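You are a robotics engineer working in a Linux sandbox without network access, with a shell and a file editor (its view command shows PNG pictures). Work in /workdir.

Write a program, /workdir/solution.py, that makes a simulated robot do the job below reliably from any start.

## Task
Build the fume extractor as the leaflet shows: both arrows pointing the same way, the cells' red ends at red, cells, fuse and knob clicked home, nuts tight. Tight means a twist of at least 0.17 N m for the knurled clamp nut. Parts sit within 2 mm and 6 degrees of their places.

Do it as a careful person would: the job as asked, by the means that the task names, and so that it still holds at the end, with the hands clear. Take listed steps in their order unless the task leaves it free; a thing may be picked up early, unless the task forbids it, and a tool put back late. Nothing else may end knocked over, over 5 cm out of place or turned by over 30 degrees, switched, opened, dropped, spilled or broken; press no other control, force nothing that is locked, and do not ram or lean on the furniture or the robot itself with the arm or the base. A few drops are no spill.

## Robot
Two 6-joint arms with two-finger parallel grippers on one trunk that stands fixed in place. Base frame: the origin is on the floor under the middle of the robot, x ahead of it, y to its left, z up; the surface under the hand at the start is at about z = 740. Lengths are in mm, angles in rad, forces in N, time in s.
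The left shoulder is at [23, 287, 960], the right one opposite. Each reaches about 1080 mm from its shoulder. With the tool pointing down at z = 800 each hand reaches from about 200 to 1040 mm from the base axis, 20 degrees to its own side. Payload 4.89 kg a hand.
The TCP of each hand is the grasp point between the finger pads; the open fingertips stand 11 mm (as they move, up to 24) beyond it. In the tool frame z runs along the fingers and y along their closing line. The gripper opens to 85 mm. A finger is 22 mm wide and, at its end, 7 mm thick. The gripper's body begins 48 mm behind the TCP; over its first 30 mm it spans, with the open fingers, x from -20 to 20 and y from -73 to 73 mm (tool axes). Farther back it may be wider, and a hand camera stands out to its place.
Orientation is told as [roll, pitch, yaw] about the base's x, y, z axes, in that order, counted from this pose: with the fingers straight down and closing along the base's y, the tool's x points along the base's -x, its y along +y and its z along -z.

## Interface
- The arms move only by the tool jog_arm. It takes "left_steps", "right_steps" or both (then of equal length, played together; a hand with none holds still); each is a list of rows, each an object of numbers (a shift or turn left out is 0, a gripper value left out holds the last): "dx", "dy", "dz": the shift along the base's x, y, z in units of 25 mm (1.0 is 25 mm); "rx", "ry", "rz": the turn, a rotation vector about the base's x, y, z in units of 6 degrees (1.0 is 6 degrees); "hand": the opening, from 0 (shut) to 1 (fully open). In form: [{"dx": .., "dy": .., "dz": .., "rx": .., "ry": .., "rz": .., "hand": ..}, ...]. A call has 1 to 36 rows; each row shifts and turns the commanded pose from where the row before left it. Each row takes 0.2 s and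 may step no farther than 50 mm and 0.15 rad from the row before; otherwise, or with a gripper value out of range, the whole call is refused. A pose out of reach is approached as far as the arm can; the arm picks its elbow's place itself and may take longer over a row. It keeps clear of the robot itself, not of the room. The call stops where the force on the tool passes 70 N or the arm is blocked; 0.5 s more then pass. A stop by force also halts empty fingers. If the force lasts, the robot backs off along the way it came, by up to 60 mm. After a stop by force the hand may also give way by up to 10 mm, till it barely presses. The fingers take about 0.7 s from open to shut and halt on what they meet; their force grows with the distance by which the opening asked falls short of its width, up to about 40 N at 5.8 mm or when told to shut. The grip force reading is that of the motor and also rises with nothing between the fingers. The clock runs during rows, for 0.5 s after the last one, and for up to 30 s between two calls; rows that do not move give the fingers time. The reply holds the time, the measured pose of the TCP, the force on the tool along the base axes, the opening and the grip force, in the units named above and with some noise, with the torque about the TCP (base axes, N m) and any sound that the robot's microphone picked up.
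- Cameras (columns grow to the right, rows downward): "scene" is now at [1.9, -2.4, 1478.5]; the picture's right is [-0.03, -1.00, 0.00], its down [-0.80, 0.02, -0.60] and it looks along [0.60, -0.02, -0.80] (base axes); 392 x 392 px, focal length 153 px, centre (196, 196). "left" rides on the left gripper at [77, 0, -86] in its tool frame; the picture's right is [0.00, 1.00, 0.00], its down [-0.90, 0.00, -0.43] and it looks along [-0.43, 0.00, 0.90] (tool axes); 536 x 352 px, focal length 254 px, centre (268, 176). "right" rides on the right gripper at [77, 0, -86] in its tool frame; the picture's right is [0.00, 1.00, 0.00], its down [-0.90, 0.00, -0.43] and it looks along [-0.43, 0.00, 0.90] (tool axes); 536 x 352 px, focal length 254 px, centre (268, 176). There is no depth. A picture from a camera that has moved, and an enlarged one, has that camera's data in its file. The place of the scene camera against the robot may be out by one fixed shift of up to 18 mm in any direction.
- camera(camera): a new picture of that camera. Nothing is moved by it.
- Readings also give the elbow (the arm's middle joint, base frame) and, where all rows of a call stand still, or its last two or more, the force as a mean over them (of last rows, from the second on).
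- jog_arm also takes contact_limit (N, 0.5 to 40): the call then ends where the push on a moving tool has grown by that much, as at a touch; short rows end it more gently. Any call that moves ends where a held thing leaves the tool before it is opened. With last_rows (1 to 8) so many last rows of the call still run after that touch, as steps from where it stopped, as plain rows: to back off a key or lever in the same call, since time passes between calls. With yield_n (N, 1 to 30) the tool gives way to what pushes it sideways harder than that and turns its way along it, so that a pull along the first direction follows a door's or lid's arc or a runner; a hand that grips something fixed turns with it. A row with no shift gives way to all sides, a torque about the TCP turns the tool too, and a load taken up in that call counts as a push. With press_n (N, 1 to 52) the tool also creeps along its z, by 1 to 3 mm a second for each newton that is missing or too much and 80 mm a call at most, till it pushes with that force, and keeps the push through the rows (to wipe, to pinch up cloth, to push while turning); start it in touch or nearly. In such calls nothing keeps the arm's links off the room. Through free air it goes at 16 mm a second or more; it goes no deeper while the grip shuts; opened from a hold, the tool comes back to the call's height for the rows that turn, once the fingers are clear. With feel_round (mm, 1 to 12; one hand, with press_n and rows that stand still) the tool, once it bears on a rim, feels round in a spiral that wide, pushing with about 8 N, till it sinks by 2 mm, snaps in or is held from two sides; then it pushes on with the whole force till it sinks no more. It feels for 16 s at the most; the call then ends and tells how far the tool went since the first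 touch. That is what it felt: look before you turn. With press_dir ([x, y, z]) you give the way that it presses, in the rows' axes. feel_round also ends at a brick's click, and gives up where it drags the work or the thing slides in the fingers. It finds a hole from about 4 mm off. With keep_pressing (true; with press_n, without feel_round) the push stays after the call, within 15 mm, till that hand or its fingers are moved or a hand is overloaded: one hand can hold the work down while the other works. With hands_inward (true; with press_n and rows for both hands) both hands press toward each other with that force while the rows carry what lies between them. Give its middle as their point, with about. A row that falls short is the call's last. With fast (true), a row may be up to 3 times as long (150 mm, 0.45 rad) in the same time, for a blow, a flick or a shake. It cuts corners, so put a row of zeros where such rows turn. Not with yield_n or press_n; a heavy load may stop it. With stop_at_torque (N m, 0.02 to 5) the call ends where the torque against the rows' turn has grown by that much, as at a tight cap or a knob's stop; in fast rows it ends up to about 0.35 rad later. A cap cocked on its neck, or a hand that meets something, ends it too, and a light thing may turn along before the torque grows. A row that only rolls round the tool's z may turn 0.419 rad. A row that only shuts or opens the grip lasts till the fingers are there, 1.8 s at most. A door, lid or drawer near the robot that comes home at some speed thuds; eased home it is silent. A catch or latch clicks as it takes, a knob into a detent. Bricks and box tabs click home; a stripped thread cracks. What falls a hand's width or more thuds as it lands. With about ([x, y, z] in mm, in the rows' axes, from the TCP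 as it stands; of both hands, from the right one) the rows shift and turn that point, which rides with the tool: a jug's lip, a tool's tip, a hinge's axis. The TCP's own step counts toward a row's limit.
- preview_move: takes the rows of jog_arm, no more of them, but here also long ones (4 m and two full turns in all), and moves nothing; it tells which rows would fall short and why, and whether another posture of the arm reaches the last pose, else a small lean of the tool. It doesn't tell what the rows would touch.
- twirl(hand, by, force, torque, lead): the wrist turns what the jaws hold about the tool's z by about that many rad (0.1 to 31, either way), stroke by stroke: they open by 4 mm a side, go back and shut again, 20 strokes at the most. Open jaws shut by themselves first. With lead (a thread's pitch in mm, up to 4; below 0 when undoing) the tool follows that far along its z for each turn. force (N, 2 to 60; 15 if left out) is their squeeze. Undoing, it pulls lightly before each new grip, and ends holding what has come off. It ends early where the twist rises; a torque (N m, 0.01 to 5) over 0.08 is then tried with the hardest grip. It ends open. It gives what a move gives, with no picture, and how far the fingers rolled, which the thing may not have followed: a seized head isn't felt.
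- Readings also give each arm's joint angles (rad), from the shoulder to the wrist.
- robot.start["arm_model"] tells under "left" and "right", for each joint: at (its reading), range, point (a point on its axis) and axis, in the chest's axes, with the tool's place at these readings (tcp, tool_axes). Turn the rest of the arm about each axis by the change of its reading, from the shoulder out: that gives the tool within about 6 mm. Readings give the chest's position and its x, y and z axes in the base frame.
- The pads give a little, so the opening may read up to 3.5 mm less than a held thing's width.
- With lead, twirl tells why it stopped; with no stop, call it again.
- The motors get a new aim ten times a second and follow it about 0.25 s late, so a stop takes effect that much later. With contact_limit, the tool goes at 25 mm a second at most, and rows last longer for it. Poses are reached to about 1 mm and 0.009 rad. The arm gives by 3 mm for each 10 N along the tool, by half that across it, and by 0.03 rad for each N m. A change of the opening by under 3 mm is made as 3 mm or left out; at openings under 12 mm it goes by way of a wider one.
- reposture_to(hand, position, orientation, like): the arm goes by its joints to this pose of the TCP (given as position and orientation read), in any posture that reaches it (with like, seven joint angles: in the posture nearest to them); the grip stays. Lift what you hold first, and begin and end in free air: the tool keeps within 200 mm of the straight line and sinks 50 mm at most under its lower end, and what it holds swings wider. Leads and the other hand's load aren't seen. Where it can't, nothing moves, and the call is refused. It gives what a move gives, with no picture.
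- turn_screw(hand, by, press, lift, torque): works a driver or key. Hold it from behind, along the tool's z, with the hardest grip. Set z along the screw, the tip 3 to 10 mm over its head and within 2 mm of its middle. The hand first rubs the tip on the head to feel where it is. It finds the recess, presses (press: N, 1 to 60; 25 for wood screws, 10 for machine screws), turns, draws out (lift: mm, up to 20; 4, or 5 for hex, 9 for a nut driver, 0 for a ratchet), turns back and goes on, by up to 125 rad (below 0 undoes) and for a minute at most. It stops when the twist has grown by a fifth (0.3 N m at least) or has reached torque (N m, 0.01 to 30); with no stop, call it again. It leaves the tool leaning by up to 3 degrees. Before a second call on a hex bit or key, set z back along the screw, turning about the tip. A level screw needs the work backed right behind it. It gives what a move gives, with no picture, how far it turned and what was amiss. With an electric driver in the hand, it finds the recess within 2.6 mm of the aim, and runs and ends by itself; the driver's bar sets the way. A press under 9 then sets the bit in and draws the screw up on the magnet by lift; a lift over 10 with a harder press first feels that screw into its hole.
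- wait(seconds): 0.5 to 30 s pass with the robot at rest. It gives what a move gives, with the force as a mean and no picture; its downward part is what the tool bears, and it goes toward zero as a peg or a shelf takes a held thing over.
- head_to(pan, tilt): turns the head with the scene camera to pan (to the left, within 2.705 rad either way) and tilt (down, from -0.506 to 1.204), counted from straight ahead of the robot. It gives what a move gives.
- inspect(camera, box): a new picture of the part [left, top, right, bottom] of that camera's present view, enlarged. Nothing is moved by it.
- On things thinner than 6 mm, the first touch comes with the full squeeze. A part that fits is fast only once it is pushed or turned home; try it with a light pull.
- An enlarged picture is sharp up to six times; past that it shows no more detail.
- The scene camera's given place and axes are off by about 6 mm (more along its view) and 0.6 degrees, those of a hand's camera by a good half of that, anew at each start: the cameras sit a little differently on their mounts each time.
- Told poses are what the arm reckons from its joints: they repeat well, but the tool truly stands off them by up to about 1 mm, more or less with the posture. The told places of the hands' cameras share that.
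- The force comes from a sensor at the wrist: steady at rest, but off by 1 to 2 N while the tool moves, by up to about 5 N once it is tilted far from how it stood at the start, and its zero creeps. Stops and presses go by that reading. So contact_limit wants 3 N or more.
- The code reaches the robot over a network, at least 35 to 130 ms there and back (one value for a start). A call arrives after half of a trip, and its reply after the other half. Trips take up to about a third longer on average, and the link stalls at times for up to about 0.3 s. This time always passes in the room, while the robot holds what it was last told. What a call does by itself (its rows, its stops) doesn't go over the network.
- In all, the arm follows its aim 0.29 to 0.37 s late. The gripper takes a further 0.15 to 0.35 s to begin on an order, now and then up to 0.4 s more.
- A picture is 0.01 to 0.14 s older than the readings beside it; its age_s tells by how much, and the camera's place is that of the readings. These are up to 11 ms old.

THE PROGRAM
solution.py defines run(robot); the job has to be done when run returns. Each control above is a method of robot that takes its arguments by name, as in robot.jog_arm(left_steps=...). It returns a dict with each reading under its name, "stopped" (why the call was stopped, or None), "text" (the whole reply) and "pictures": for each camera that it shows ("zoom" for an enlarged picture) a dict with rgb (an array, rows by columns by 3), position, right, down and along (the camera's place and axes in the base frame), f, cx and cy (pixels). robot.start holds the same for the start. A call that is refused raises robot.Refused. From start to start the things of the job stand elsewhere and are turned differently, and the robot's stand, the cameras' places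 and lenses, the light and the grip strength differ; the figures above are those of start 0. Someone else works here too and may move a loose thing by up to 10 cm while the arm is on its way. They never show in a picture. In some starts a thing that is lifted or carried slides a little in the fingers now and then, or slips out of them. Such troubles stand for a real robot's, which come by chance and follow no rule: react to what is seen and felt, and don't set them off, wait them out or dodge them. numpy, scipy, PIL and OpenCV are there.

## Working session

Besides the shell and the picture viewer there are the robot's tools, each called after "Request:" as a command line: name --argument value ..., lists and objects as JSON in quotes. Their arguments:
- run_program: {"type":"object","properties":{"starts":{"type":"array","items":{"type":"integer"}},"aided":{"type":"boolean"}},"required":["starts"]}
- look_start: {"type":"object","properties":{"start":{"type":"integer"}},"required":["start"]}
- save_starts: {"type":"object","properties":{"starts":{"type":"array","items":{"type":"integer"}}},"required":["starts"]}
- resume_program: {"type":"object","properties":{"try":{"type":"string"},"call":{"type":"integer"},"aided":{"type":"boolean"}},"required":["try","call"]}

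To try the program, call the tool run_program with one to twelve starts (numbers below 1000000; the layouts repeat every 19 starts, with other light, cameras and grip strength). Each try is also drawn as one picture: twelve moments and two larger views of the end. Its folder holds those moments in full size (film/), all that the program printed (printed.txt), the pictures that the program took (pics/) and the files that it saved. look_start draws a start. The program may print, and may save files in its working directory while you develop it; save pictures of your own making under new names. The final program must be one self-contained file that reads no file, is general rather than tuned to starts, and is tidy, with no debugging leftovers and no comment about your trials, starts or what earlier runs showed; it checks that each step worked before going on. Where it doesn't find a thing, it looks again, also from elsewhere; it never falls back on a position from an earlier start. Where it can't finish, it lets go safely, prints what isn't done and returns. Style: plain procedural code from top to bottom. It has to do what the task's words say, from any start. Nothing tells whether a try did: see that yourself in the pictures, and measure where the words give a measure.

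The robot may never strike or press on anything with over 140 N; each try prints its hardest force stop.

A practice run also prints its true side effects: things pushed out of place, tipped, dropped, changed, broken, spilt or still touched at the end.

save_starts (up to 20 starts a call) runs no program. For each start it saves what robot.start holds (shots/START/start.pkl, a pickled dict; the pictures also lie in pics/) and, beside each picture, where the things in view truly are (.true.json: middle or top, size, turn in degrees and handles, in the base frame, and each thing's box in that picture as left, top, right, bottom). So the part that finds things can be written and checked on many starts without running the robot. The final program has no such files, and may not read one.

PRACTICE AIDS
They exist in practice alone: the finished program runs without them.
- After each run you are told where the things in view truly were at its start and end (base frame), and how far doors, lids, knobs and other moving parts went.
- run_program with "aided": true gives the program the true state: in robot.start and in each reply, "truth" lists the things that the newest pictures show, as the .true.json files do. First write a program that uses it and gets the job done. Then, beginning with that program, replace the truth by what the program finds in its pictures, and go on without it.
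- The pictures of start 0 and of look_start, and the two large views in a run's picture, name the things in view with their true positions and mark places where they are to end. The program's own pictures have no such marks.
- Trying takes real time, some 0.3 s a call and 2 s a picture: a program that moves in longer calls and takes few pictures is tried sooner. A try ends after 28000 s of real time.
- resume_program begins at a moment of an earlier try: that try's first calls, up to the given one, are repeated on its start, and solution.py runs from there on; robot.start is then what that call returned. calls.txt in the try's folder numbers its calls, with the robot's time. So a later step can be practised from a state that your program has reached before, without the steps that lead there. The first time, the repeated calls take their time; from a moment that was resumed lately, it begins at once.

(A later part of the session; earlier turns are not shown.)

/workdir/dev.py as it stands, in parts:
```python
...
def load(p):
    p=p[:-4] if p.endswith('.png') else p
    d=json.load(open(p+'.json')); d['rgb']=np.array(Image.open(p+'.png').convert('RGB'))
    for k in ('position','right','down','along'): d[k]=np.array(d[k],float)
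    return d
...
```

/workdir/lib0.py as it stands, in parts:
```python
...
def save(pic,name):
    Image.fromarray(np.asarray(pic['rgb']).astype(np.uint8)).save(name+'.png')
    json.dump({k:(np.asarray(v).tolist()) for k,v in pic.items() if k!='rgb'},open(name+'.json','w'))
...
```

View /workdir/pics/a.png

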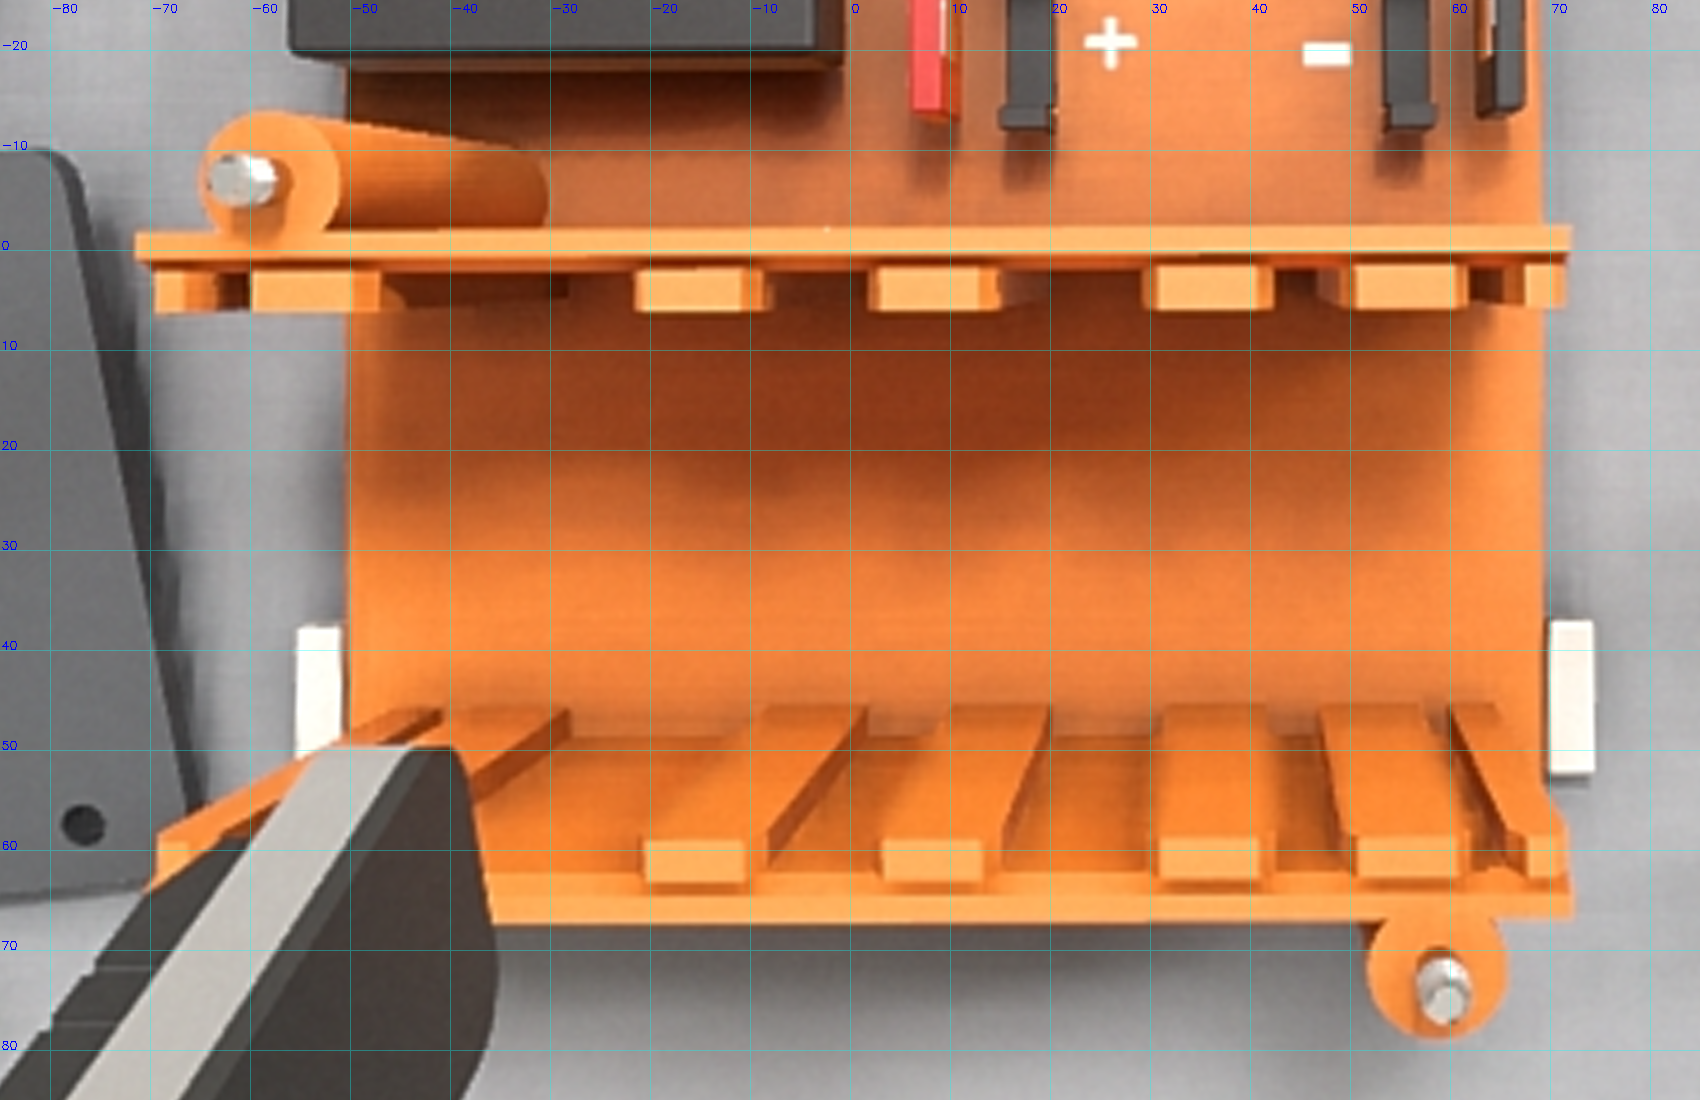

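View /workdir/pics/b.png

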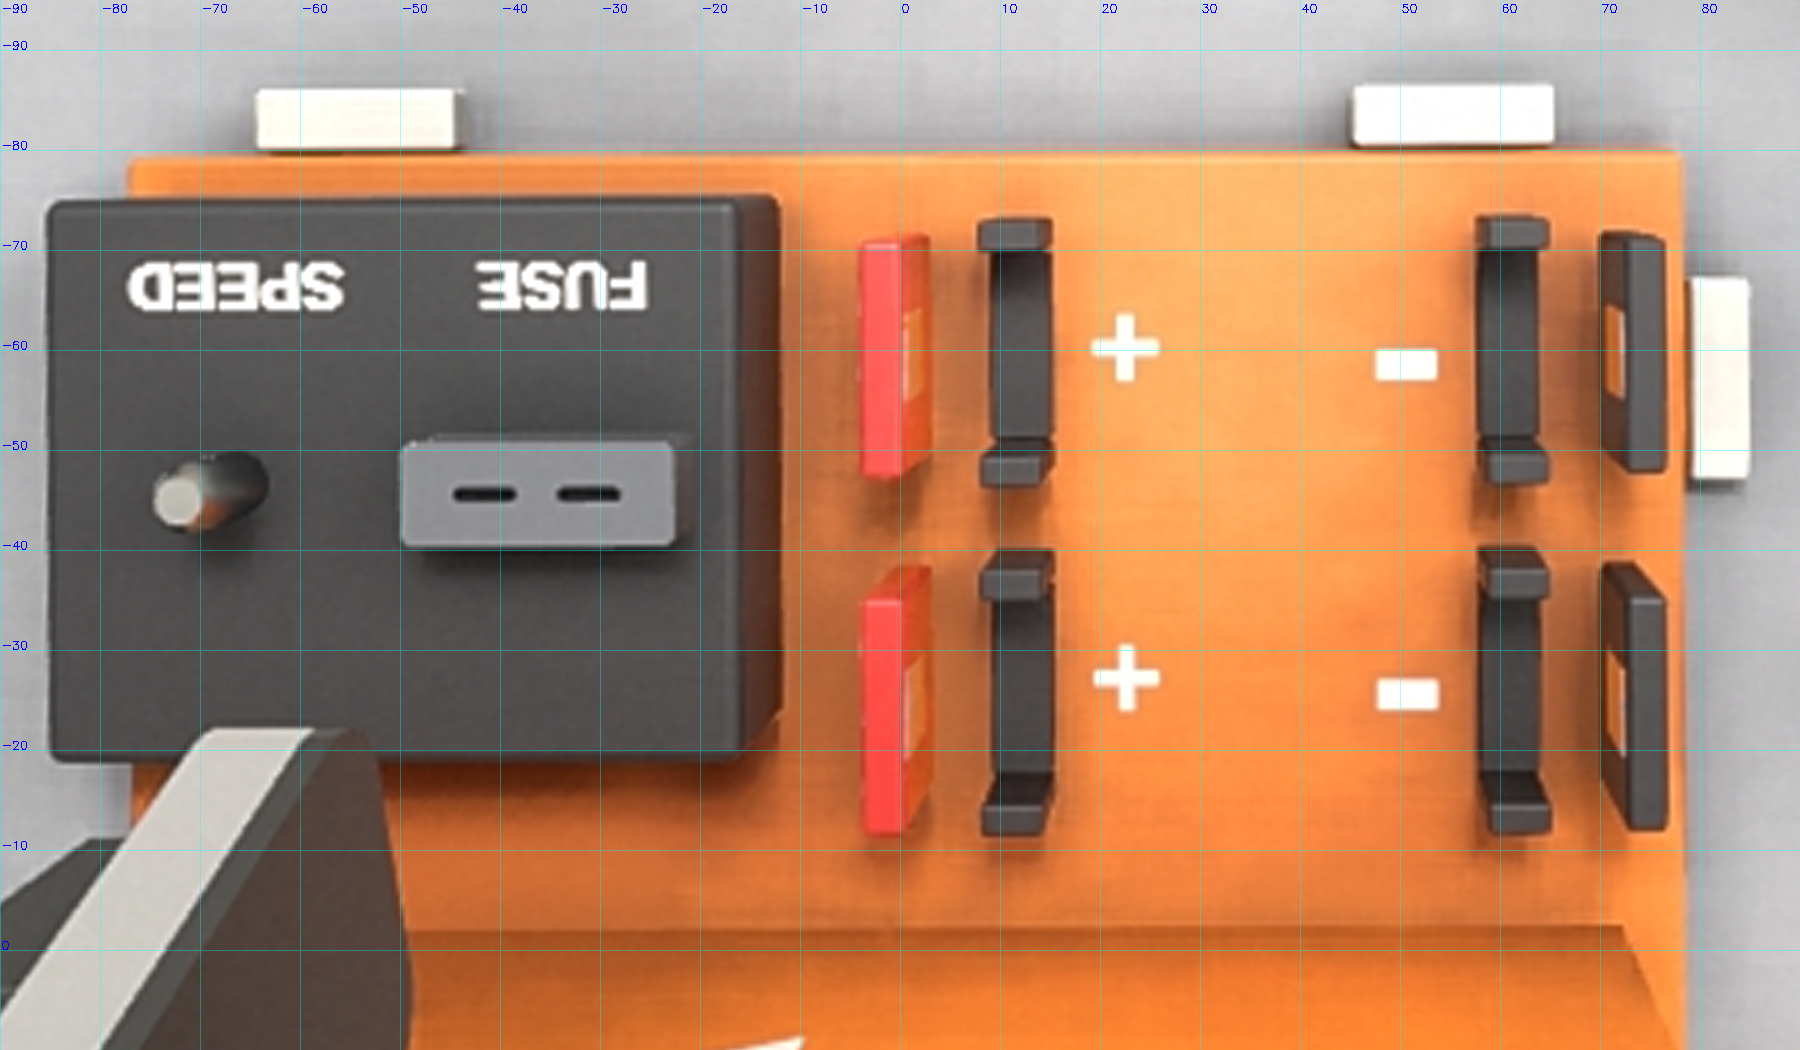

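```bash
mkdir -p /workdir/src; cd /workdir; cat > src/a_geom.py <<'EOF'
import itertools
from types import SimpleNamespace

import cv2
import numpy as np
from scipy.spatial import ConvexHull
from scipy.spatial.transform import Rotation

X, Y, Z = np.eye(3)


# ---------------------------------------------------------------- poses (4 x 4, mm)

def frame(p=(0, 0, 0), R=None):
    T = np.eye(4)
    T[:3, 3] = p
    if R is not None:
        T[:3, :3] = R
    return T


def turn(axis, degrees):
    """A pose that turns about an axis through the origin."""
    return frame(R=Rotation.from_rotvec(unit(axis) * np.radians(degrees)).as_matrix())


def shift(x=0.0, y=0.0, z=0.0):
    return frame((x, y, z))


def nudge(step):
    """The pose for three shifts and a rotation vector."""
    return frame(step[:3], Rotation.from_rotvec(step[3:]).as_matrix())


def difference(T):
    """The three shifts and the rotation vector of a pose."""
    return np.r_[T[:3, 3], Rotation.from_matrix(T[:3, :3]).as_rotvec()]


def inv(T):
    return frame(-T[:3, :3].T @ T[:3, 3], T[:3, :3].T)


def carry(T, points):
    return np.asarray(points, float) @ T[:3, :3].T + T[:3, 3]


def unit(v):
    v = np.asarray(v, float)
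    return v / np.maximum(np.linalg.norm(v, axis=-1, keepdims=True), 1e-9)


def angle(a, b):
    return np.degrees(np.arccos(np.clip(unit(a) @ unit(b), -1, 1)))


def axes(p, y, z):
    """The pose at p with this z axis, its y axis as near to y as can be."""
    z = unit(z)
    x = unit(np.cross(y, z))
    return frame(p, np.stack([x, np.cross(z, x), z], 1))


# ---------------------------------------------------------------- shapes

def box(x0, x1, y0, y1, z0, z1):
    return np.array(list(itertools.product((x0, x1), (y0, y1), (z0, z1))), float)


def ring(radius, z, x=0.0, y=0.0, sides=32):
    a = np.arange(sides) * 2 * np.pi / sides
    return np.stack([x + radius * np.cos(a), y + radius * np.sin(a), np.full(sides, float(z))], 1)


def rod(radius, z0, z1, x=0.0, y=0.0, sides=32):
    return np.r_[ring(radius, z0, x, y, sides), ring(radius, z1, x, y, sides)]


def oblong(x0, x1, y0, y1, z):
    return np.array([(x0, y0, z), (x1, y0, z), (x1, y1, z), (x0, y1, z)], float)


def shape(solids, marks=(), spacing=1.5, plain=()):
    """A model from convex solids and flat marks (outline, normal), with points along its edges.
    The plain solids only hide things: their edges are not looked for."""
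    edges, planes = [], []
    for count, corners in enumerate(list(solids) + list(plain)):
        hull = ConvexHull(corners)
        planes.append(np.unique(hull.equations.round(6), axis=0))
        normals = hull.equations[:, :3]
        for i, neighbours in enumerate(hull.neighbors if count < len(solids) else ()):
            for k, j in enumerate(neighbours):
                bend = normals[i] @ normals[j]
                if j > i and bend < 0.99999:
                    a, b = corners[np.delete(hull.simplices[i], k)]
                    edges.append((a, b, normals[i], normals[j], bend < 0.75))
    for outline, normal in marks:
        edges += [(a, b, normal, normal, True) for a, b in zip(outline, np.roll(outline, -1, 0))]
    rows = []
    for a, b, n1, n2, sharp in edges:
        n = max(1, int(np.linalg.norm(b - a) / spacing))
        rows += [np.r_[a + (b - a) * (k + 0.5) / n, unit(b - a), n1, n2, sharp] for k in range(n)]
    rows = np.array(rows).reshape(-1, 13)
    corners = list(solids) + list(plain)
    return SimpleNamespace(corners=corners, planes=planes, points=rows[:, :3], along=rows[:, 3:6],
                           n1=rows[:, 6:9], n2=rows[:, 9:12], sharp=rows[:, 12] > 0,
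                           low=np.vstack(corners).min(0), high=np.vstack(corners).max(0))


def hidden(model, T, points, eye, margin=-0.15):
    """Which points the model at pose T hides from the eye."""
    local, eye = carry(inv(T), points), carry(inv(T), eye)
    out = np.zeros(len(points), bool)
    for planes in model.planes:
        start = local @ planes[:, :3].T + planes[:, 3] - margin
        end = planes[:, :3] @ eye + planes[:, 3] - margin
        near = np.flatnonzero(~((start > 0) & (end > 0)).any(1) & ~out)
        start = start[near]
        cross = start / np.where(np.abs(start - end) < 1e-9, 1e-9, start - end)
        out[near] = np.where(start > 0, cross, 0).max(1) < np.where(end > 0, cross, 1).min(1)
    return out
EOF
cat > src/c_fit.py <<'EOF'

# ---------------------------------------------------------------- fitting models to pictures

def eye_of(view):
    """The true pose of the camera that took the view."""
    return view.told @ MOUNT[view.camera]


def project(view, points):
    local = carry(inv(eye_of(view)), points)
    return local[..., :2] / np.maximum(local[..., 2:], 1.0) * view.f + view.middle


def sight(view, pixel):
    """The camera's place and the direction of the ray through a pixel."""
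    eye = eye_of(view)
    flat = (np.asarray(pixel, float) - view.middle) / view.f
    return eye[:3, 3], unit(np.concatenate([flat, np.ones_like(flat[..., :1])], -1) @ eye[:3, :3].T)


def on_level(view, pixel, height):
    origin, ray = sight(view, pixel)
    return origin + ray * ((height - origin[2]) / np.minimum(ray[..., 2:], -1e-3))


def inside(view, pixels, border=3):
    return ((pixels > border) & (pixels < np.array(view.rgb.shape[1::-1]) - border)).all(-1)


def sample(image, pixels):
    where = (pixels - 0.5).astype(np.float32)
    return cv2.remap(image, where[..., 0], where[..., 1], cv2.INTER_LINEAR, borderMode=cv2.BORDER_REPLICATE)


def edges_in_view(model, T, view, others=()):
    """The indices of the model's edge points that the view should show."""
    eye = eye_of(view)[:3, 3]
    to_eye = unit(carry(inv(T), eye) - model.points)
    a, b = (model.n1 * to_eye).sum(1), (model.n2 * to_eye).sum(1)
    shown = (a * b < 0) | (model.sharp & (np.minimum(a, b) > 0))
    shown &= np.abs((model.along * to_eye).sum(1)) < 0.96
    points = carry(T, model.points)
    index = np.flatnonzero(shown & inside(view, project(view, points)))
    for other, pose, margin in [(model, T, -0.15)] + [(m, p, -0.15) for m, p in others] + view.blinds:
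        if len(index):
            index = index[~hidden(other, pose, points[index], eye, margin)]
    return index


def find_edges(model, T, view, index, reach):
    """Looks across each edge, up to reach mm, for a step in colour.
    Gives the points, the picture's normals, the pixels found and how clear each step is."""
    points = carry(T, model.points[index])
    pixels = project(view, points)
    along = unit(project(view, points + 0.1 * model.along[index] @ T[:3, :3].T) - pixels)
    across = along[:, ::-1] * (-1, 1)
    per_mm = view.f / np.linalg.norm(T[:3, 3] - view.told[:3, 3])
    span = max(2.0, reach * per_mm)
    step = max(0.5, span / 14)
    offsets = np.arange(-np.ceil(span / step) - 3, np.ceil(span / step) + 3.5) * step
    line = pixels[:, None] + offsets[None, :, None] * across[:, None]
    side = max(1.0, 0.45 * per_mm)
    profile = sum(sample(view.smooth, line + k * side * along[:, None]) for k in (-1, -0.5, 0, 0.5, 1)) / 5
    slope = np.linalg.norm(profile[:, 4:] + profile[:, 3:-1] - profile[:, 1:-3] - profile[:, :-4], axis=2) / 2
    offsets = offsets[3:-3]
    before, here, after = slope[:, :-2], slope[:, 1:-1], slope[:, 2:]
    worth = np.where((here >= before) & (here > after), np.sqrt(here), 0) * np.exp(-(offsets / span) ** 2)
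    best = worth.argmax(1)
    before, here, after = (s[np.arange(len(best)), best] for s in (before, here, after))
    found = offsets[best] + step * np.clip(0.5 * (before - after) / np.minimum(before + after - 2 * here, -1e-6), -0.5, 0.5)
    clear = np.where(worth.max(1) > 0, np.clip(here / view.grain - 1, 0, 2) / 2, 0)
    return points, across, pixels + found[:, None] * across, clear


def edge_errors(view, points, across, found):
    """Each edge's error in mm, and the direction in which its point must move to change it."""
    eye = eye_of(view)
    local = carry(inv(eye), points)
    normal = np.c_[across, -(across * (found - view.middle)).sum(1) / view.f]
    normal = unit(normal)
    return (local * normal).sum(1), normal @ eye[:3, :3].T


def fit(model, T, views, slack, reaches=(4, 2, 1, 0.6), others=(), prior=None):
    """Moves the pose T till the model's edges lie on those in the views.
    slack: how far (mm, degrees; in the model's axes) it may be expected to lie from the prior."""
    prior = T if prior is None else prior
    stiff = 1 / np.r_[slack[:3], np.radians(slack[3:])] ** 2
    support, info = 0.0, np.diag(stiff)
    for reach in reaches:
        shown = [(view, edges_in_view(model, T, view, others)) for view in views]
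        shown = [(view, index) for view, index in shown if len(index)]
        if not shown:
            break
        for _ in range(2):
            found = [find_edges(model, T, view, index, reach)[1:] for view, index in shown]
            clear = np.concatenate([f[2] for f in found])
            for width in (1.0, 0.7, 0.5):
                parts = [edge_errors(view, carry(T, model.points[index]), f[0], f[1])
                         for (view, index), f in zip(shown, found)]
                error = np.concatenate([p[0] for p in parts])
                normal = np.vstack([p[1] for p in parts]) @ T[:3, :3]
                points = np.vstack([model.points[index] for _, index in shown])
                J = np.c_[normal, np.cross(points, normal)]
                weight = clear / (1 + (error / (0.6 * width * reach)) ** 2) ** 2 / max(reach, 0.8) ** 2
                info = (J.T * weight) @ J + np.diag(stiff)
                T = T @ nudge(-np.linalg.solve(info, J.T @ (weight * error) + stiff * difference(inv(prior) @ T)))
        support = float(np.mean(clear * np.exp(-(error / 0.45) ** 2)))
    return SimpleNamespace(T=T, support=support, count=sum(len(index) for _, index in shown),
                           doubt=np.sqrt(np.diag(np.linalg.inv(info))))
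EOF
cat > dv.py <<'EOF'
"""development helpers: load saved pictures as views, draw overlays"""
import json, glob, os, sys, time
from PIL import Image
_src=''.join(open(f).read() for f in ['/workdir/src/a_geom.py','/workdir/src/c_fit.py'])
exec(_src)
MOUNT={'left':np.eye(4),'right':np.eye(4),'scene':np.eye(4)}
def lv(p,cam):
    p=p[:-4] if p.endswith('.png') else p
    d=json.load(open(p+'.json')); rgb=np.array(Image.open(p+'.png').convert('RGB'))
    R=Rotation.from_matrix(np.stack([d['right'],d['down'],d['along']],1)).as_matrix()
    sm=cv2.GaussianBlur(rgb.astype(np.float32),(0,0),0.7)
    return SimpleNamespace(rgb=rgb,smooth=sm,told=frame(d['position'],R),f=d['f'],middle=np.array([d['cx'],d['cy']]),camera=cam,blinds=[],grain=3.0,name=p)
def overlay(view,items,s=2,others=()):
    im=cv2.resize(view.rgb,None,fx=s,fy=s,interpolation=cv2.INTER_CUBIC)
    for k,(m,T) in enumerate(items):
        idx=edges_in_view(m,T,view,others)
        for u in project(view,carry(T,m.points[idx])):
            cv2.circle(im,(int((u[0]*s-0.5)*16),int((u[1]*s-0.5)*16)),14,[(0,255,0),(0,255,255),(255,0,255),(0,0,255)][k%4],-1,cv2.LINE_AA,4)
    return im
def sheet(ims,out,cols=2):
    h=max(i.shape[0] for i in ims); w=max(i.shape[1] for i in ims); rows=(len(ims)+cols-1)//cols
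    W=np.zeros((h*rows,w*cols,3),np.uint8)
    for k,i in enumerate(ims): W[(k//cols)*h:(k//cols)*h+i.shape[0],(k%cols)*w:(k%cols)*w+i.shape[1]]=i
    Image.fromarray(W).save(out)
EOF
cat > hfit.py <<'EOF'
from dv import *
P=dict(bx0=-80,bx1=80,by=78,bz=4.3,w0=-2.4,w1=1.5,w2=63,w3=66.8,wy=71.5,wz=64.5,rz=64,rd=4.5,ch=1.4,chz=3,
 s0=-63.7,s1=-35.5,s2=-4,s3=22,s4=45.7,s5=64,play=0.5,
 cx0=-76,cx1=-23,cy0=-76,cy1=-12,cz=26,fx=-49.6,fy=-27.3,fz=33.2,fl=12,fw=4.5,kx=-49.5,ky=-58.3,kz=34.5,kr=3,
 px0=-6.8,px1=72,py=58.3,pr=7,pz=64.5,sr=2.7,sz=71.2,
 c0=-60.4,c1=-27.4,e0=-0.7,e1=3,e2=70,e3=73.5,ew=11,ez=22,k0=12,k1=60.5,kw=3.2,ki=9.3,ko=12.5,kh=18,plus=22.3,minus=50.3,bottom=3.4)
def parts(P):
    p=SimpleNamespace(**P); S=[];M=[]
    S.append(box(p.bx0,p.bx1,-p.by,p.by,0,p.bz))
    S+= [box(p.w0,p.w1,-p.wy,p.wy,p.bz,p.wz),box(p.w2,p.w3,-p.wy,p.wy,p.bz,p.wz)]
    sl=[(p.s0,3),(p.s1,25),(p.s2,10),(p.s3,14),(p.s4,6),(p.s5,3)]
    e=[-p.wy]+[c+k*(t/2+p.play) for c,t in sl for k in(-1,1)]+[p.wy]
    for a,b in zip(e[::2],e[1::2]):
        for x0,x1 in((p.w1,p.w1+p.rd),(p.w2-p.rd,p.w2)):
            S.append(np.r_[box(x0,x1,a,b,p.bz,p.rz-p.chz),oblong(x0,x1,a+p.ch,b-p.ch,p.rz)])
    S.append(box(p.cx0,p.cx1,p.cy0,p.cy1,p.bz,p.cz))
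    S.append(box(p.fx-p.fw,p.fx+p.fw,p.fy-p.fl,p.fy+p.fl,p.cz,p.fz))
    S.append(rod(p.kr,p.cz,p.kz,p.kx,p.ky,16))
    for x,y in((p.px0,-p.py),(p.px1,p.py)):
        S+=[rod(p.pr,p.bz,p.pz,x,y),rod(p.sr,p.pz,p.sz,x,y,16)]
    for c in(p.c0,p.c1):
        S+=[box(c-p.ew,c+p.ew,p.e0,p.e1,p.bz,p.ez),box(c-p.ew,c+p.ew,p.e2,p.e3,p.bz,p.ez)]
        for k in(p.k0,p.k1):
            S+=[box(c+p.ki,c+p.ko,k-p.kw,k+p.kw,p.bz,p.kh),box(c-p.ko,c-p.ki,k-p.kw,k+p.kw,p.bz,p.kh)]
        a,b=.85,3.3
        pl=np.array([(a,a),(b,a),(b,-a),(a,-a),(a,-b),(-a,-b),(-a,-a),(-b,-a),(-b,a),(-a,a),(-a,b),(a,b)])
        M.append((np.c_[pl+(c,p.plus),np.full(12,p.bz+0.1)],Z))
        M.append((oblong(c,c+3.1,p.minus-3,p.minus+3,p.bz+.1),Z))
    return S,M
if __name__=='__main__':
    MOUNT['left']=nudge(np.load('cal0L.npy'))
    m=shape(*parts(P)); T=shift(623,-55,750); d='runs/005_start0/'
    vs=[lv(d+n,'left') for n in ['top_duct_z0','obl_front_z0','obl_left_z1','obl_left_z2']]
    t=time.time(); r=fit(m,T,vs,[3,3,3,1,1,1]); print(time.time()-t,r.support,r.count,difference(r.T),r.doubt)
    sheet([overlay(v,[(m,r.T)]) for v in vs],'pics/a.png')
EOF
python3 hfit.py
```

```text
0.2778339385986328 0.5642293164161439 8094 [ 6.22934208e+02 -5.47158252e+01  7.51059419e+02  1.42523103e-03
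  6.32847015e-03  5.75330781e-03] [0.04023641 0.03616299 0.0662155  0.00111526 0.00082922 0.00045883]
```

View /workdir/pics/a.png

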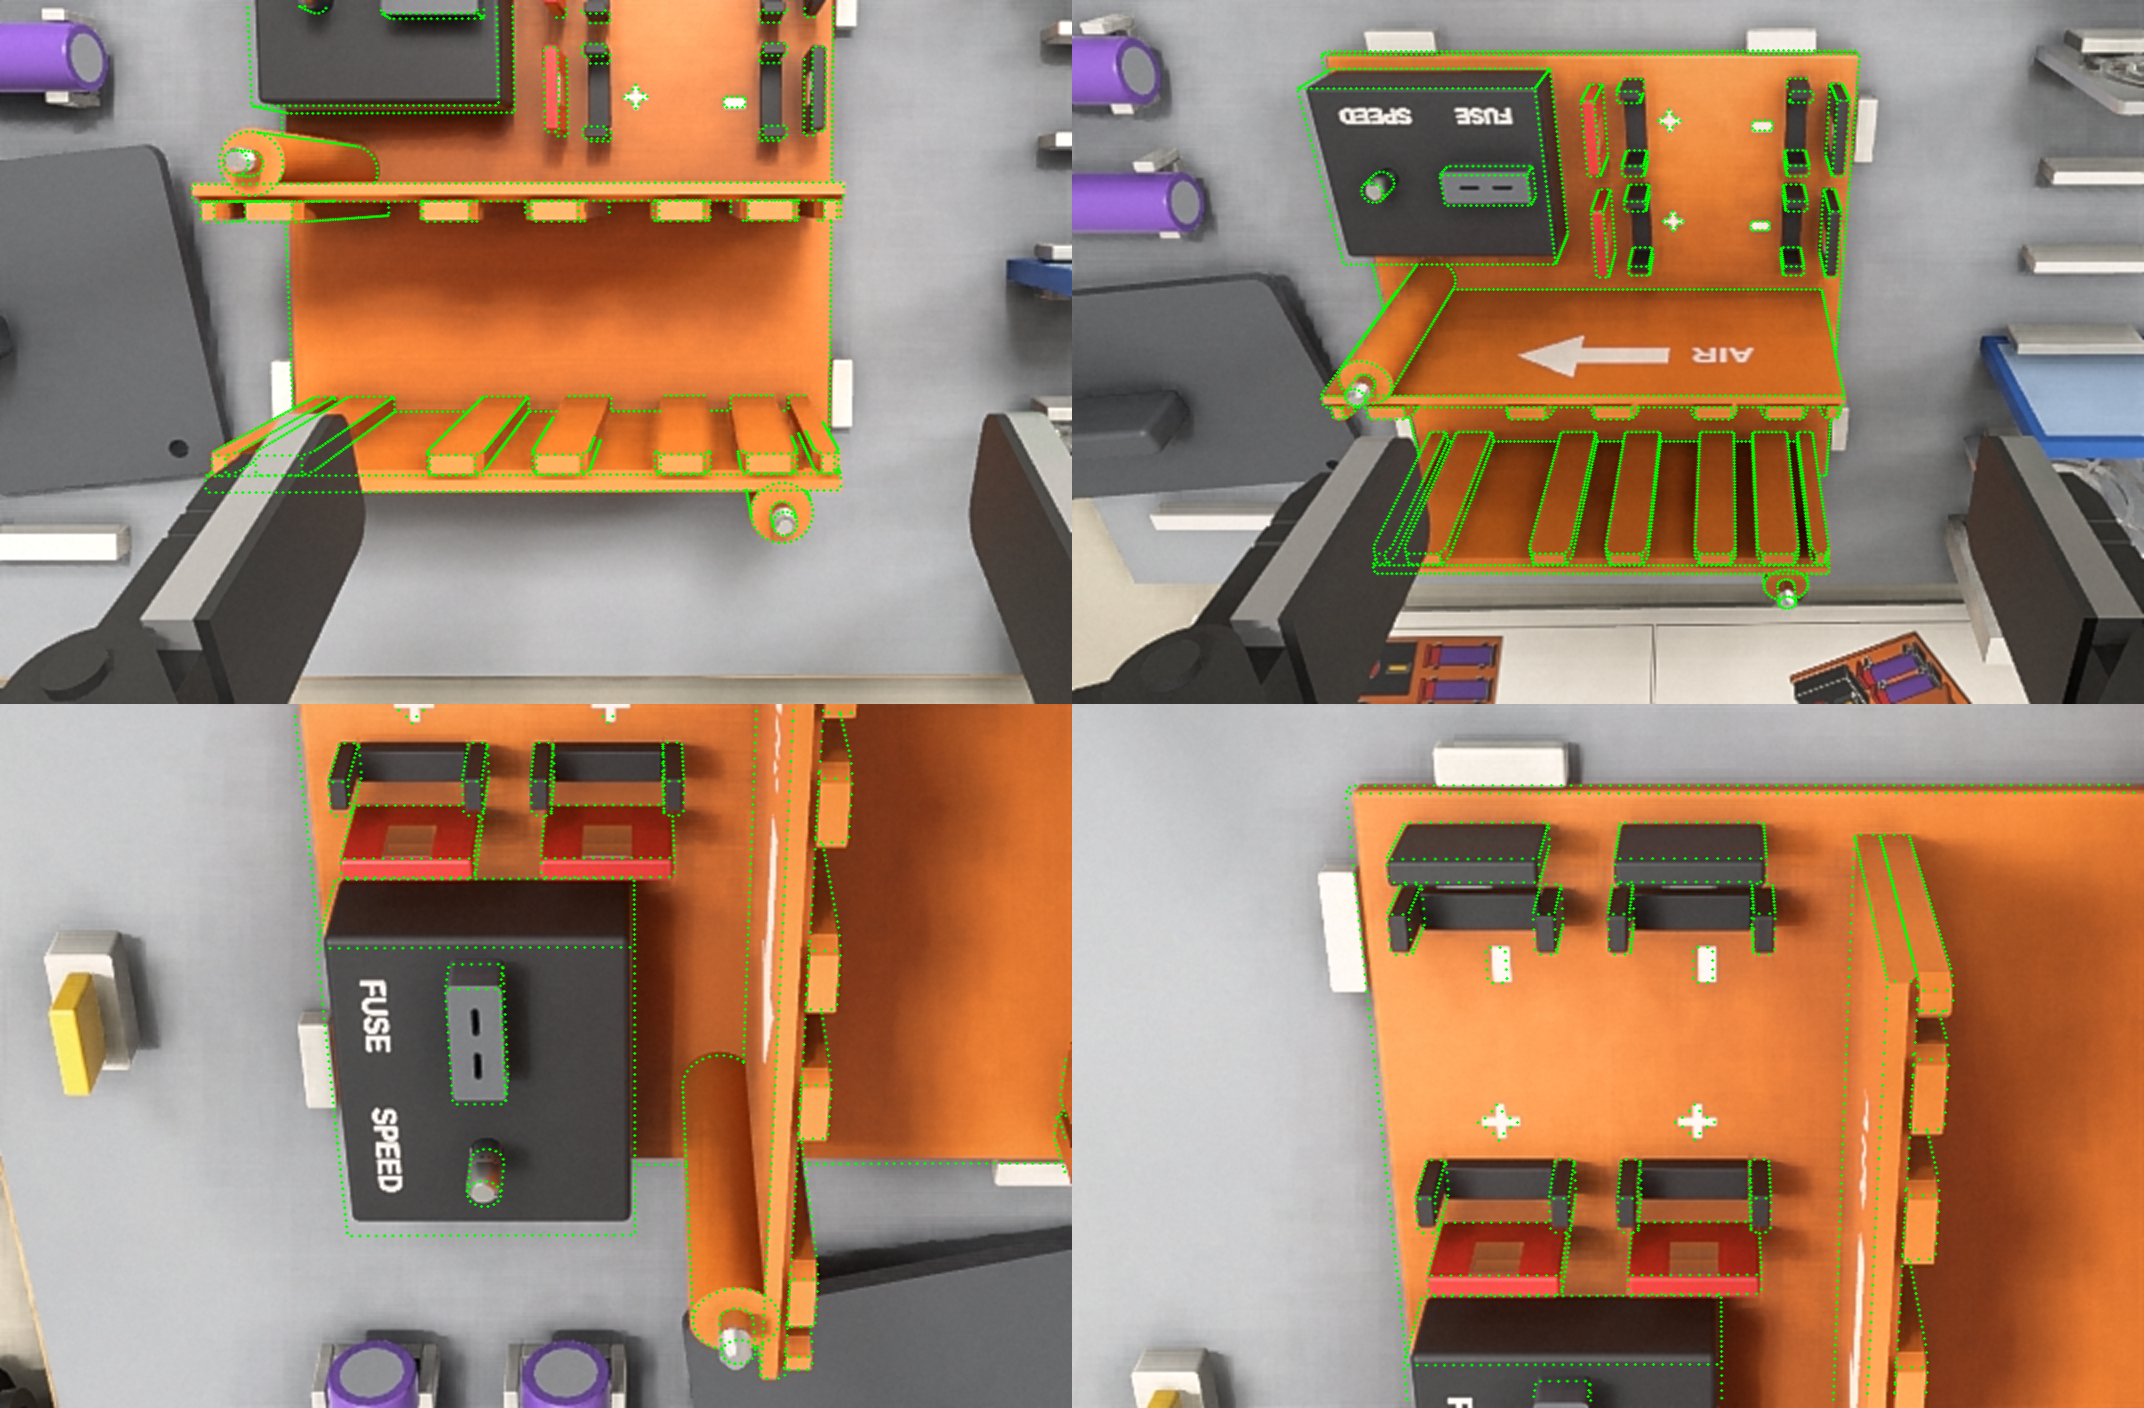

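```bash
cd /workdir; cat > lib1.py <<'EOF'
import json, time, sys
from PIL import Image
exec(open('/workdir/src/a_geom.py').read()); exec(open('/workdir/src/c_fit.py').read())
MOUNT={'left':np.eye(4),'right':np.eye(4),'scene':np.eye(4)}
S=SimpleNamespace(robot=None,now=None)
DOWN=frame(R=np.diag([-1.,1.,-1.]))
def init(robot):
    S.robot=robot; S.now=robot.start
def call(name,**kw):
    out=getattr(S.robot,name)(**kw)
    if 'left_position' in out: S.now=out
    return out
def tool(h):
    return frame(S.now[h+'_position'],Rotation.from_euler('xyz',S.now[h+'_orientation']).as_matrix())@DOWN
def rows_to(A,B,step=40,opening=None):
    d=B[:3,3]-A[:3,3]; w=Rotation.from_matrix(B[:3,:3]@A[:3,:3].T).as_rotvec()
    n=int(max(1,np.ceil(np.linalg.norm(d)/step),np.ceil(np.linalg.norm(w)/0.14)))
    row=dict(zip(['dx','dy','dz','rx','ry','rz'],map(float,np.r_[d/25,np.degrees(w)/6]/n)))
    if opening is not None: row['hand']=float(opening/85)
    return [row]*n
def go(h,T,opening=None,step=40,still=0,**kw):
    rows=rows_to(tool(h),T,step,opening)+[{'dx':0.0}]*still
    while rows:
        out=call('jog_arm',**{h+'_steps':rows[:36]},**kw); rows=rows[36:]
        if out['stopped']: print('STOP',out['stopped']); break
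    return out
def goto(h,T,opening=None,**kw):
    go(h,T,opening,still=2,**kw); return go(h,T,still=2)
def grip(h,w):
    return call('jog_arm',**{h+'_steps':[{'hand':float(w/85)}]})
def at(x,y,z,yaw=0,tilt=0):
    """tilt>0: the hand leans towards its camera (camera lower)"""
    return shift(x,y,z)@turn(Z,yaw)@turn(Y,-tilt)@DOWN
CAM=frame((77,0,-86),np.array([[0,1,0],[-0.9028,0,-0.43],[-0.43,0,0.9028]]).T)
def aim(target,dist,yaw=0,tilt=0):
    T=at(0,0,0,yaw,tilt); C=T@CAM
    T[:3,3]=np.array(target)-C[:3,2]*dist-C[:3,3]; return T
def save(pic,name,h):
    Image.fromarray(np.asarray(pic['rgb']).astype(np.uint8)).save(name+'.png')
    d={k:(np.asarray(v).tolist()) for k,v in pic.items() if k!='rgb'}
    d['camera']=h; d['now']={k:v for k,v in S.now.items() if k.startswith(('left_','right_'))}
    json.dump(d,open(name+'.json','w'))
def shot(h,name,P=None,k=1):
    if P is None: pic=call('camera',camera=h)['pictures'][h]
    else:
        C=tool(h)@CAM; q=carry(inv(C),P); f=S.robot.start['pictures'][h]['f']
        u,v=q[:2]/q[2]*f+(268,176); w,hh=536/k,352/k
        u=np.clip(u,w/2,536-w/2); v=np.clip(v,hh/2,352-hh/2)
        pic=call('inspect',camera=h,box=[float(u-w/2),float(v-hh/2),float(u+w/2),float(v+hh/2)])['pictures']['zoom']
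    save(pic,name,h); return pic
def brief(h,o=None):
    o=o or S.now
    extra=[l for l in o['text'].split('\n') if not l.startswith(('left_','right_','time','chest','head','left j','right j'))]
    return f"t={o['time']} {h} p={o[h+'_position']} o={o[h+'_orientation']} F={o[h+'_contact_force']} M={o[h+'_ft_torque']} w={o[h+'_opening']} g={o[h+'_grip_force']} stop={o['stopped']} {extra}"
def up_over(h,T,z=960,opening=None):
    A=tool(h); hi=max(z,T[2,3]); 
    if A[2,3]<hi-5: go(h,shift(z=hi-A[2,3])@A)
    go(h,shift(z=hi-T[2,3])@T,opening); return go(h,T,still=3)
EOF
cat > solution.py <<'EOF'
import sys
sys.path.insert(0,'/workdir')
from lib1 import *
def run(robot):
    init(robot)
    go('right',at(450,-500,1050)); print(brief('right'))
    for i in range(3): call('wait',seconds=0.5); print(brief('right'))
    go('right',at(450,-500,1050)); print(brief('right'))
    for i in range(2): call('wait',seconds=0.5); print(brief('right'))
    H=np.array([623,-55,785.])
    for h,o,sg in(('left','right',1),('right','left',-1)):
        for i,(yaw,tilt,d) in enumerate([(0,0,230),(0,-15,230),(0,20,230),(90,0,230),(-90,0,230),(45,10,230),(-45,10,230),(135,-5,230),(-135,-5,230),(-90*sg,20,240),(-90*sg,-20,240),(0,0,320)]):
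            T=aim(H+at(0,0,0,yaw)[:3,0]*-10,d,yaw,tilt)
            up_over(h,T,930); print(i,T[:3,3].round(1),brief(h))
            shot(h,f'h_{h}_{i}',H,d/125)
        up_over(h,at(400,300*sg,900))
        for w in (85,60,40,20,5,0):
            grip(h,w); call('wait',seconds=0.5); print(brief(h))
            shot(h,f'f_{h}_{w}'); shot(h,f'fz_{h}_{w}',carry(tool(h),[0,0,5]),2.0 if w>30 else 3.5)
        go(h,at(450,500*sg,1050),85)
    # the left gripper seen by the right camera
    for yaw in (0,90,-90):
        go('left',at(450,100,900,yaw),85)
        go('right',aim([450,100,960],300,90,60),still=3); print(brief('right'))
        shot('right',f'g_{yaw}_85')
        grip('left',18); call('wait',seconds=0.5)
        shot('right',f'g_{yaw}_18'); shot('right',f'gz_{yaw}_18',[450,100,920],2.2)
EOF
```

```text
(no output)
```

Request:
run_program --starts '[0]' --aided true

```text
start 0: the program ran to its end; ended at 196 s after 170 calls; force stops 0; side effects: none; picture: runs/006_start0/film.png
truly, at the start (base frame, mm): wire guard middle [543.0, 105.0, 780.0], turned 0.0 degrees; dust filter middle [645.0, 105.0, 780.0], turned 0.0 degrees; pleated filter middle [735.0, 105.0, 780.0], turned 0.0 degrees; carbon filter middle [499.0, 105.0, 780.0], turned 0.0 degrees; fan insert middle [752.0, 209.0, 752.0], turned -99.0 degrees; wire guard middle [689.0, 105.0, 780.0], turned 0.0 degrees; duct cover middle [665.0, -228.0, 770.0], turned -84.0 degrees; lithium cell middle [585.0, -215.0, 763.0], turned -90.0 degrees; knurled clamp nut middle [458.0, -212.0, 751.0], turned -76.0 degrees; lithium cell middle [545.0, -215.0, 763.0], turned -90.0 degrees; knurled clamp nut middle [411.0, -266.0, 748.0], turned 175.0 degrees; flat fuse middle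 [499.0, -95.0, 761.0], turned -90.0 degrees; speed control knob middle [450.0, -111.0, 748.0], turned -102.0 degrees; extractor housing middle [623.0, -55.0, 787.0], turned -90.0 degrees; yellow towel middle [611.0, 331.0, 762.0], its own corners [[663.0, 442.0, 747.0], [567.0, 430.0, 741.0], [550.0, 373.0, 749.0], [689.0, 239.0, 741.0]], 20% lying open; extractor kit board middle [621.0, -55.0, 752.0], turned -90.0 degrees
truly, at the end (base frame, mm): wire guard middle [543.0, 105.0, 780.0], turned 0.0 degrees; dust filter middle [645.0, 105.0, 780.0], turned 0.0 degrees; pleated filter middle [735.0, 105.0, 780.0], turned 0.0 degrees; carbon filter middle [499.0, 105.0, 780.0], turned 0.0 degrees; fan insert middle [752.0, 209.0, 752.0], turned -99.0 degrees; wire guard middle [689.0, 105.0, 780.0], turned 0.0 degrees; duct cover middle [665.0, -228.0, 770.0], turned -84.0 degrees; lithium cell middle [585.0, -215.0, 763.0], turned -90.0 degrees; lithium cell middle [545.0, -215.0, 763.0], turned -90.0 degrees; extractor housing middle [623.0, -55.0, 787.0], turned -90.0 degrees; extractor kit board middle [621.0, -55.0, 752.0], turned -90.0 degrees; yellow towel middle [611.0, 331.0, 762.0], its own corners [[663.0, 442.0, 747.0], [567.0, 430.0, 741.0], [550.0, 373.0, 749.0], [689.0, 239.0, 741.0]], 20% lying open
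=[599.5, -32.3, 901.2] o=[0.002, -0.173, -0.786] F=[0.5, -0.3, 1.3] M=[0.08, 0.11, -0.01] w=85.0 g=0.0 stop=None []
7 [623.9 -55.9 908.1] t=131.4 right p=[614.6, -47.4, 930.4] o=[0.119, -0.007, -2.625] F=[0.1, 0.4, 0.3] M=[-0.06, 0.05, 0.01] w=85.0 g=0.1 stop=None ['right hand out of reach, approached as far as the arm can: row 1 (row 1: joint 6 at its end (1 is at the shoulder); short by 2.0 mm and 0.122 rad)']
8 [623.9 -54.1 908.1] t=134.4 right p=[623.9, -53.8, 907.5] o=[-0.002, 0.087, -2.36] F=[-0.1, 0.1, 0.2] M=[-0.02, -0.02, 0.01] w=85.0 g=0.0 stop=None []
9 [ 623.  -114.3  898.8] t=137.9 right p=[624.2, -67.2, 930.1] o=[-0.088, 0.028, -2.74] F=[0.1, 0.4, -0.2] M=[-0.05, 0.04, -0.01] w=85.0 g=0.1 stop=None ['right hand out of reach, approached as far as the arm can: row 1 (row 1: joint 6 at its end (1 is at the shoulder); short by 3.0 mm and 0.122 rad)']
10 [623.  -24.9 916.8] t=139.9 right p=[625.2, -68.6, 930.3] o=[-0.088, 0.03, -2.739] F=[-0.4, 0.7, -0.3] M=[-0.08, -0.05, 0.0] w=85.0 g=0.2 stop=None ['right hand out of reach, approached as far as the arm can: row 1 (row 1: joint 6 at its end (1 is at the shoulder); short by 4.0 mm and 0.14 rad)']
11 [572.4 -55.  987.9] t=147.5 right p=[572.1, -55.0, 987.8] o=[-0.002, 0.003, -0.005] F=[0.2, 0.1, -0.3] M=[-0.01, 0.03, 0.01] w=85.0 g=0.1 stop=None []
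t=153.8 right p=[400.8, -299.9, 900.2] o=[0.0, 0.003, 0.005] F=[-0.2, 0.4, 0.3] M=[-0.06, -0.02, 0.02] w=85.0 g=0.1 stop=None []
t=156.5 right p=[400.8, -299.9, 900.2] o=[0.0, 0.003, 0.005] F=[-0.2, 0.4, 0.5] M=[-0.06, -0.02, 0.02] w=59.8 g=0.0 stop=None []
t=159.2 right p=[400.8, -299.9, 900.2] o=[0.0, 0.003, 0.005] F=[-0.1, 0.4, 0.5] M=[-0.06, -0.01, 0.02] w=39.9 g=0.0 stop=None []
t=161.9 right p=[400.8, -299.9, 900.2] o=[0.0, 0.003, 0.005] F=[-0.2, 0.3, 0.3] M=[-0.05, -0.01, 0.02] w=19.9 g=0.0 stop=None []
t=164.7 right p=[400.8, -299.9, 900.2] o=[0.0, 0.003, 0.005] F=[-0.1, 0.3, 0.2] M=[-0.04, -0.01, 0.02] w=4.5 g=0.1 stop=None []
t=167.2 right p=[400.8, -299.9, 900.2] o=[0.0, 0.003, 0.005] F=[-0.4, 0.4, 0.4] M=[-0.05, -0.04, 0.02] w=0.0 g=32.4 stop=None []
t=176.8 right p=[449.3, -85.4, 1006.8] o=[-0.002, -1.046, 1.572] F=[-2.0, 2.2, -3.7] M=[0.32, -0.19, -0.27] w=85.0 g=0.1 stop=None []
t=184.7 right p=[450.3, -85.7, 1006.9] o=[-0.002, -1.046, 1.572] F=[-2.1, 2.4, -3.6] M=[0.3, -0.19, -0.28] w=85.0 g=0.1 stop=None []
t=192.1 right p=[449.9, -86.7, 1007.9] o=[-0.002, -1.046, 1.572] F=[-2.4, 2.7, -3.8] M=[0.3, -0.22, -0.3] w=85.0 g=0.0 stop=None []
```

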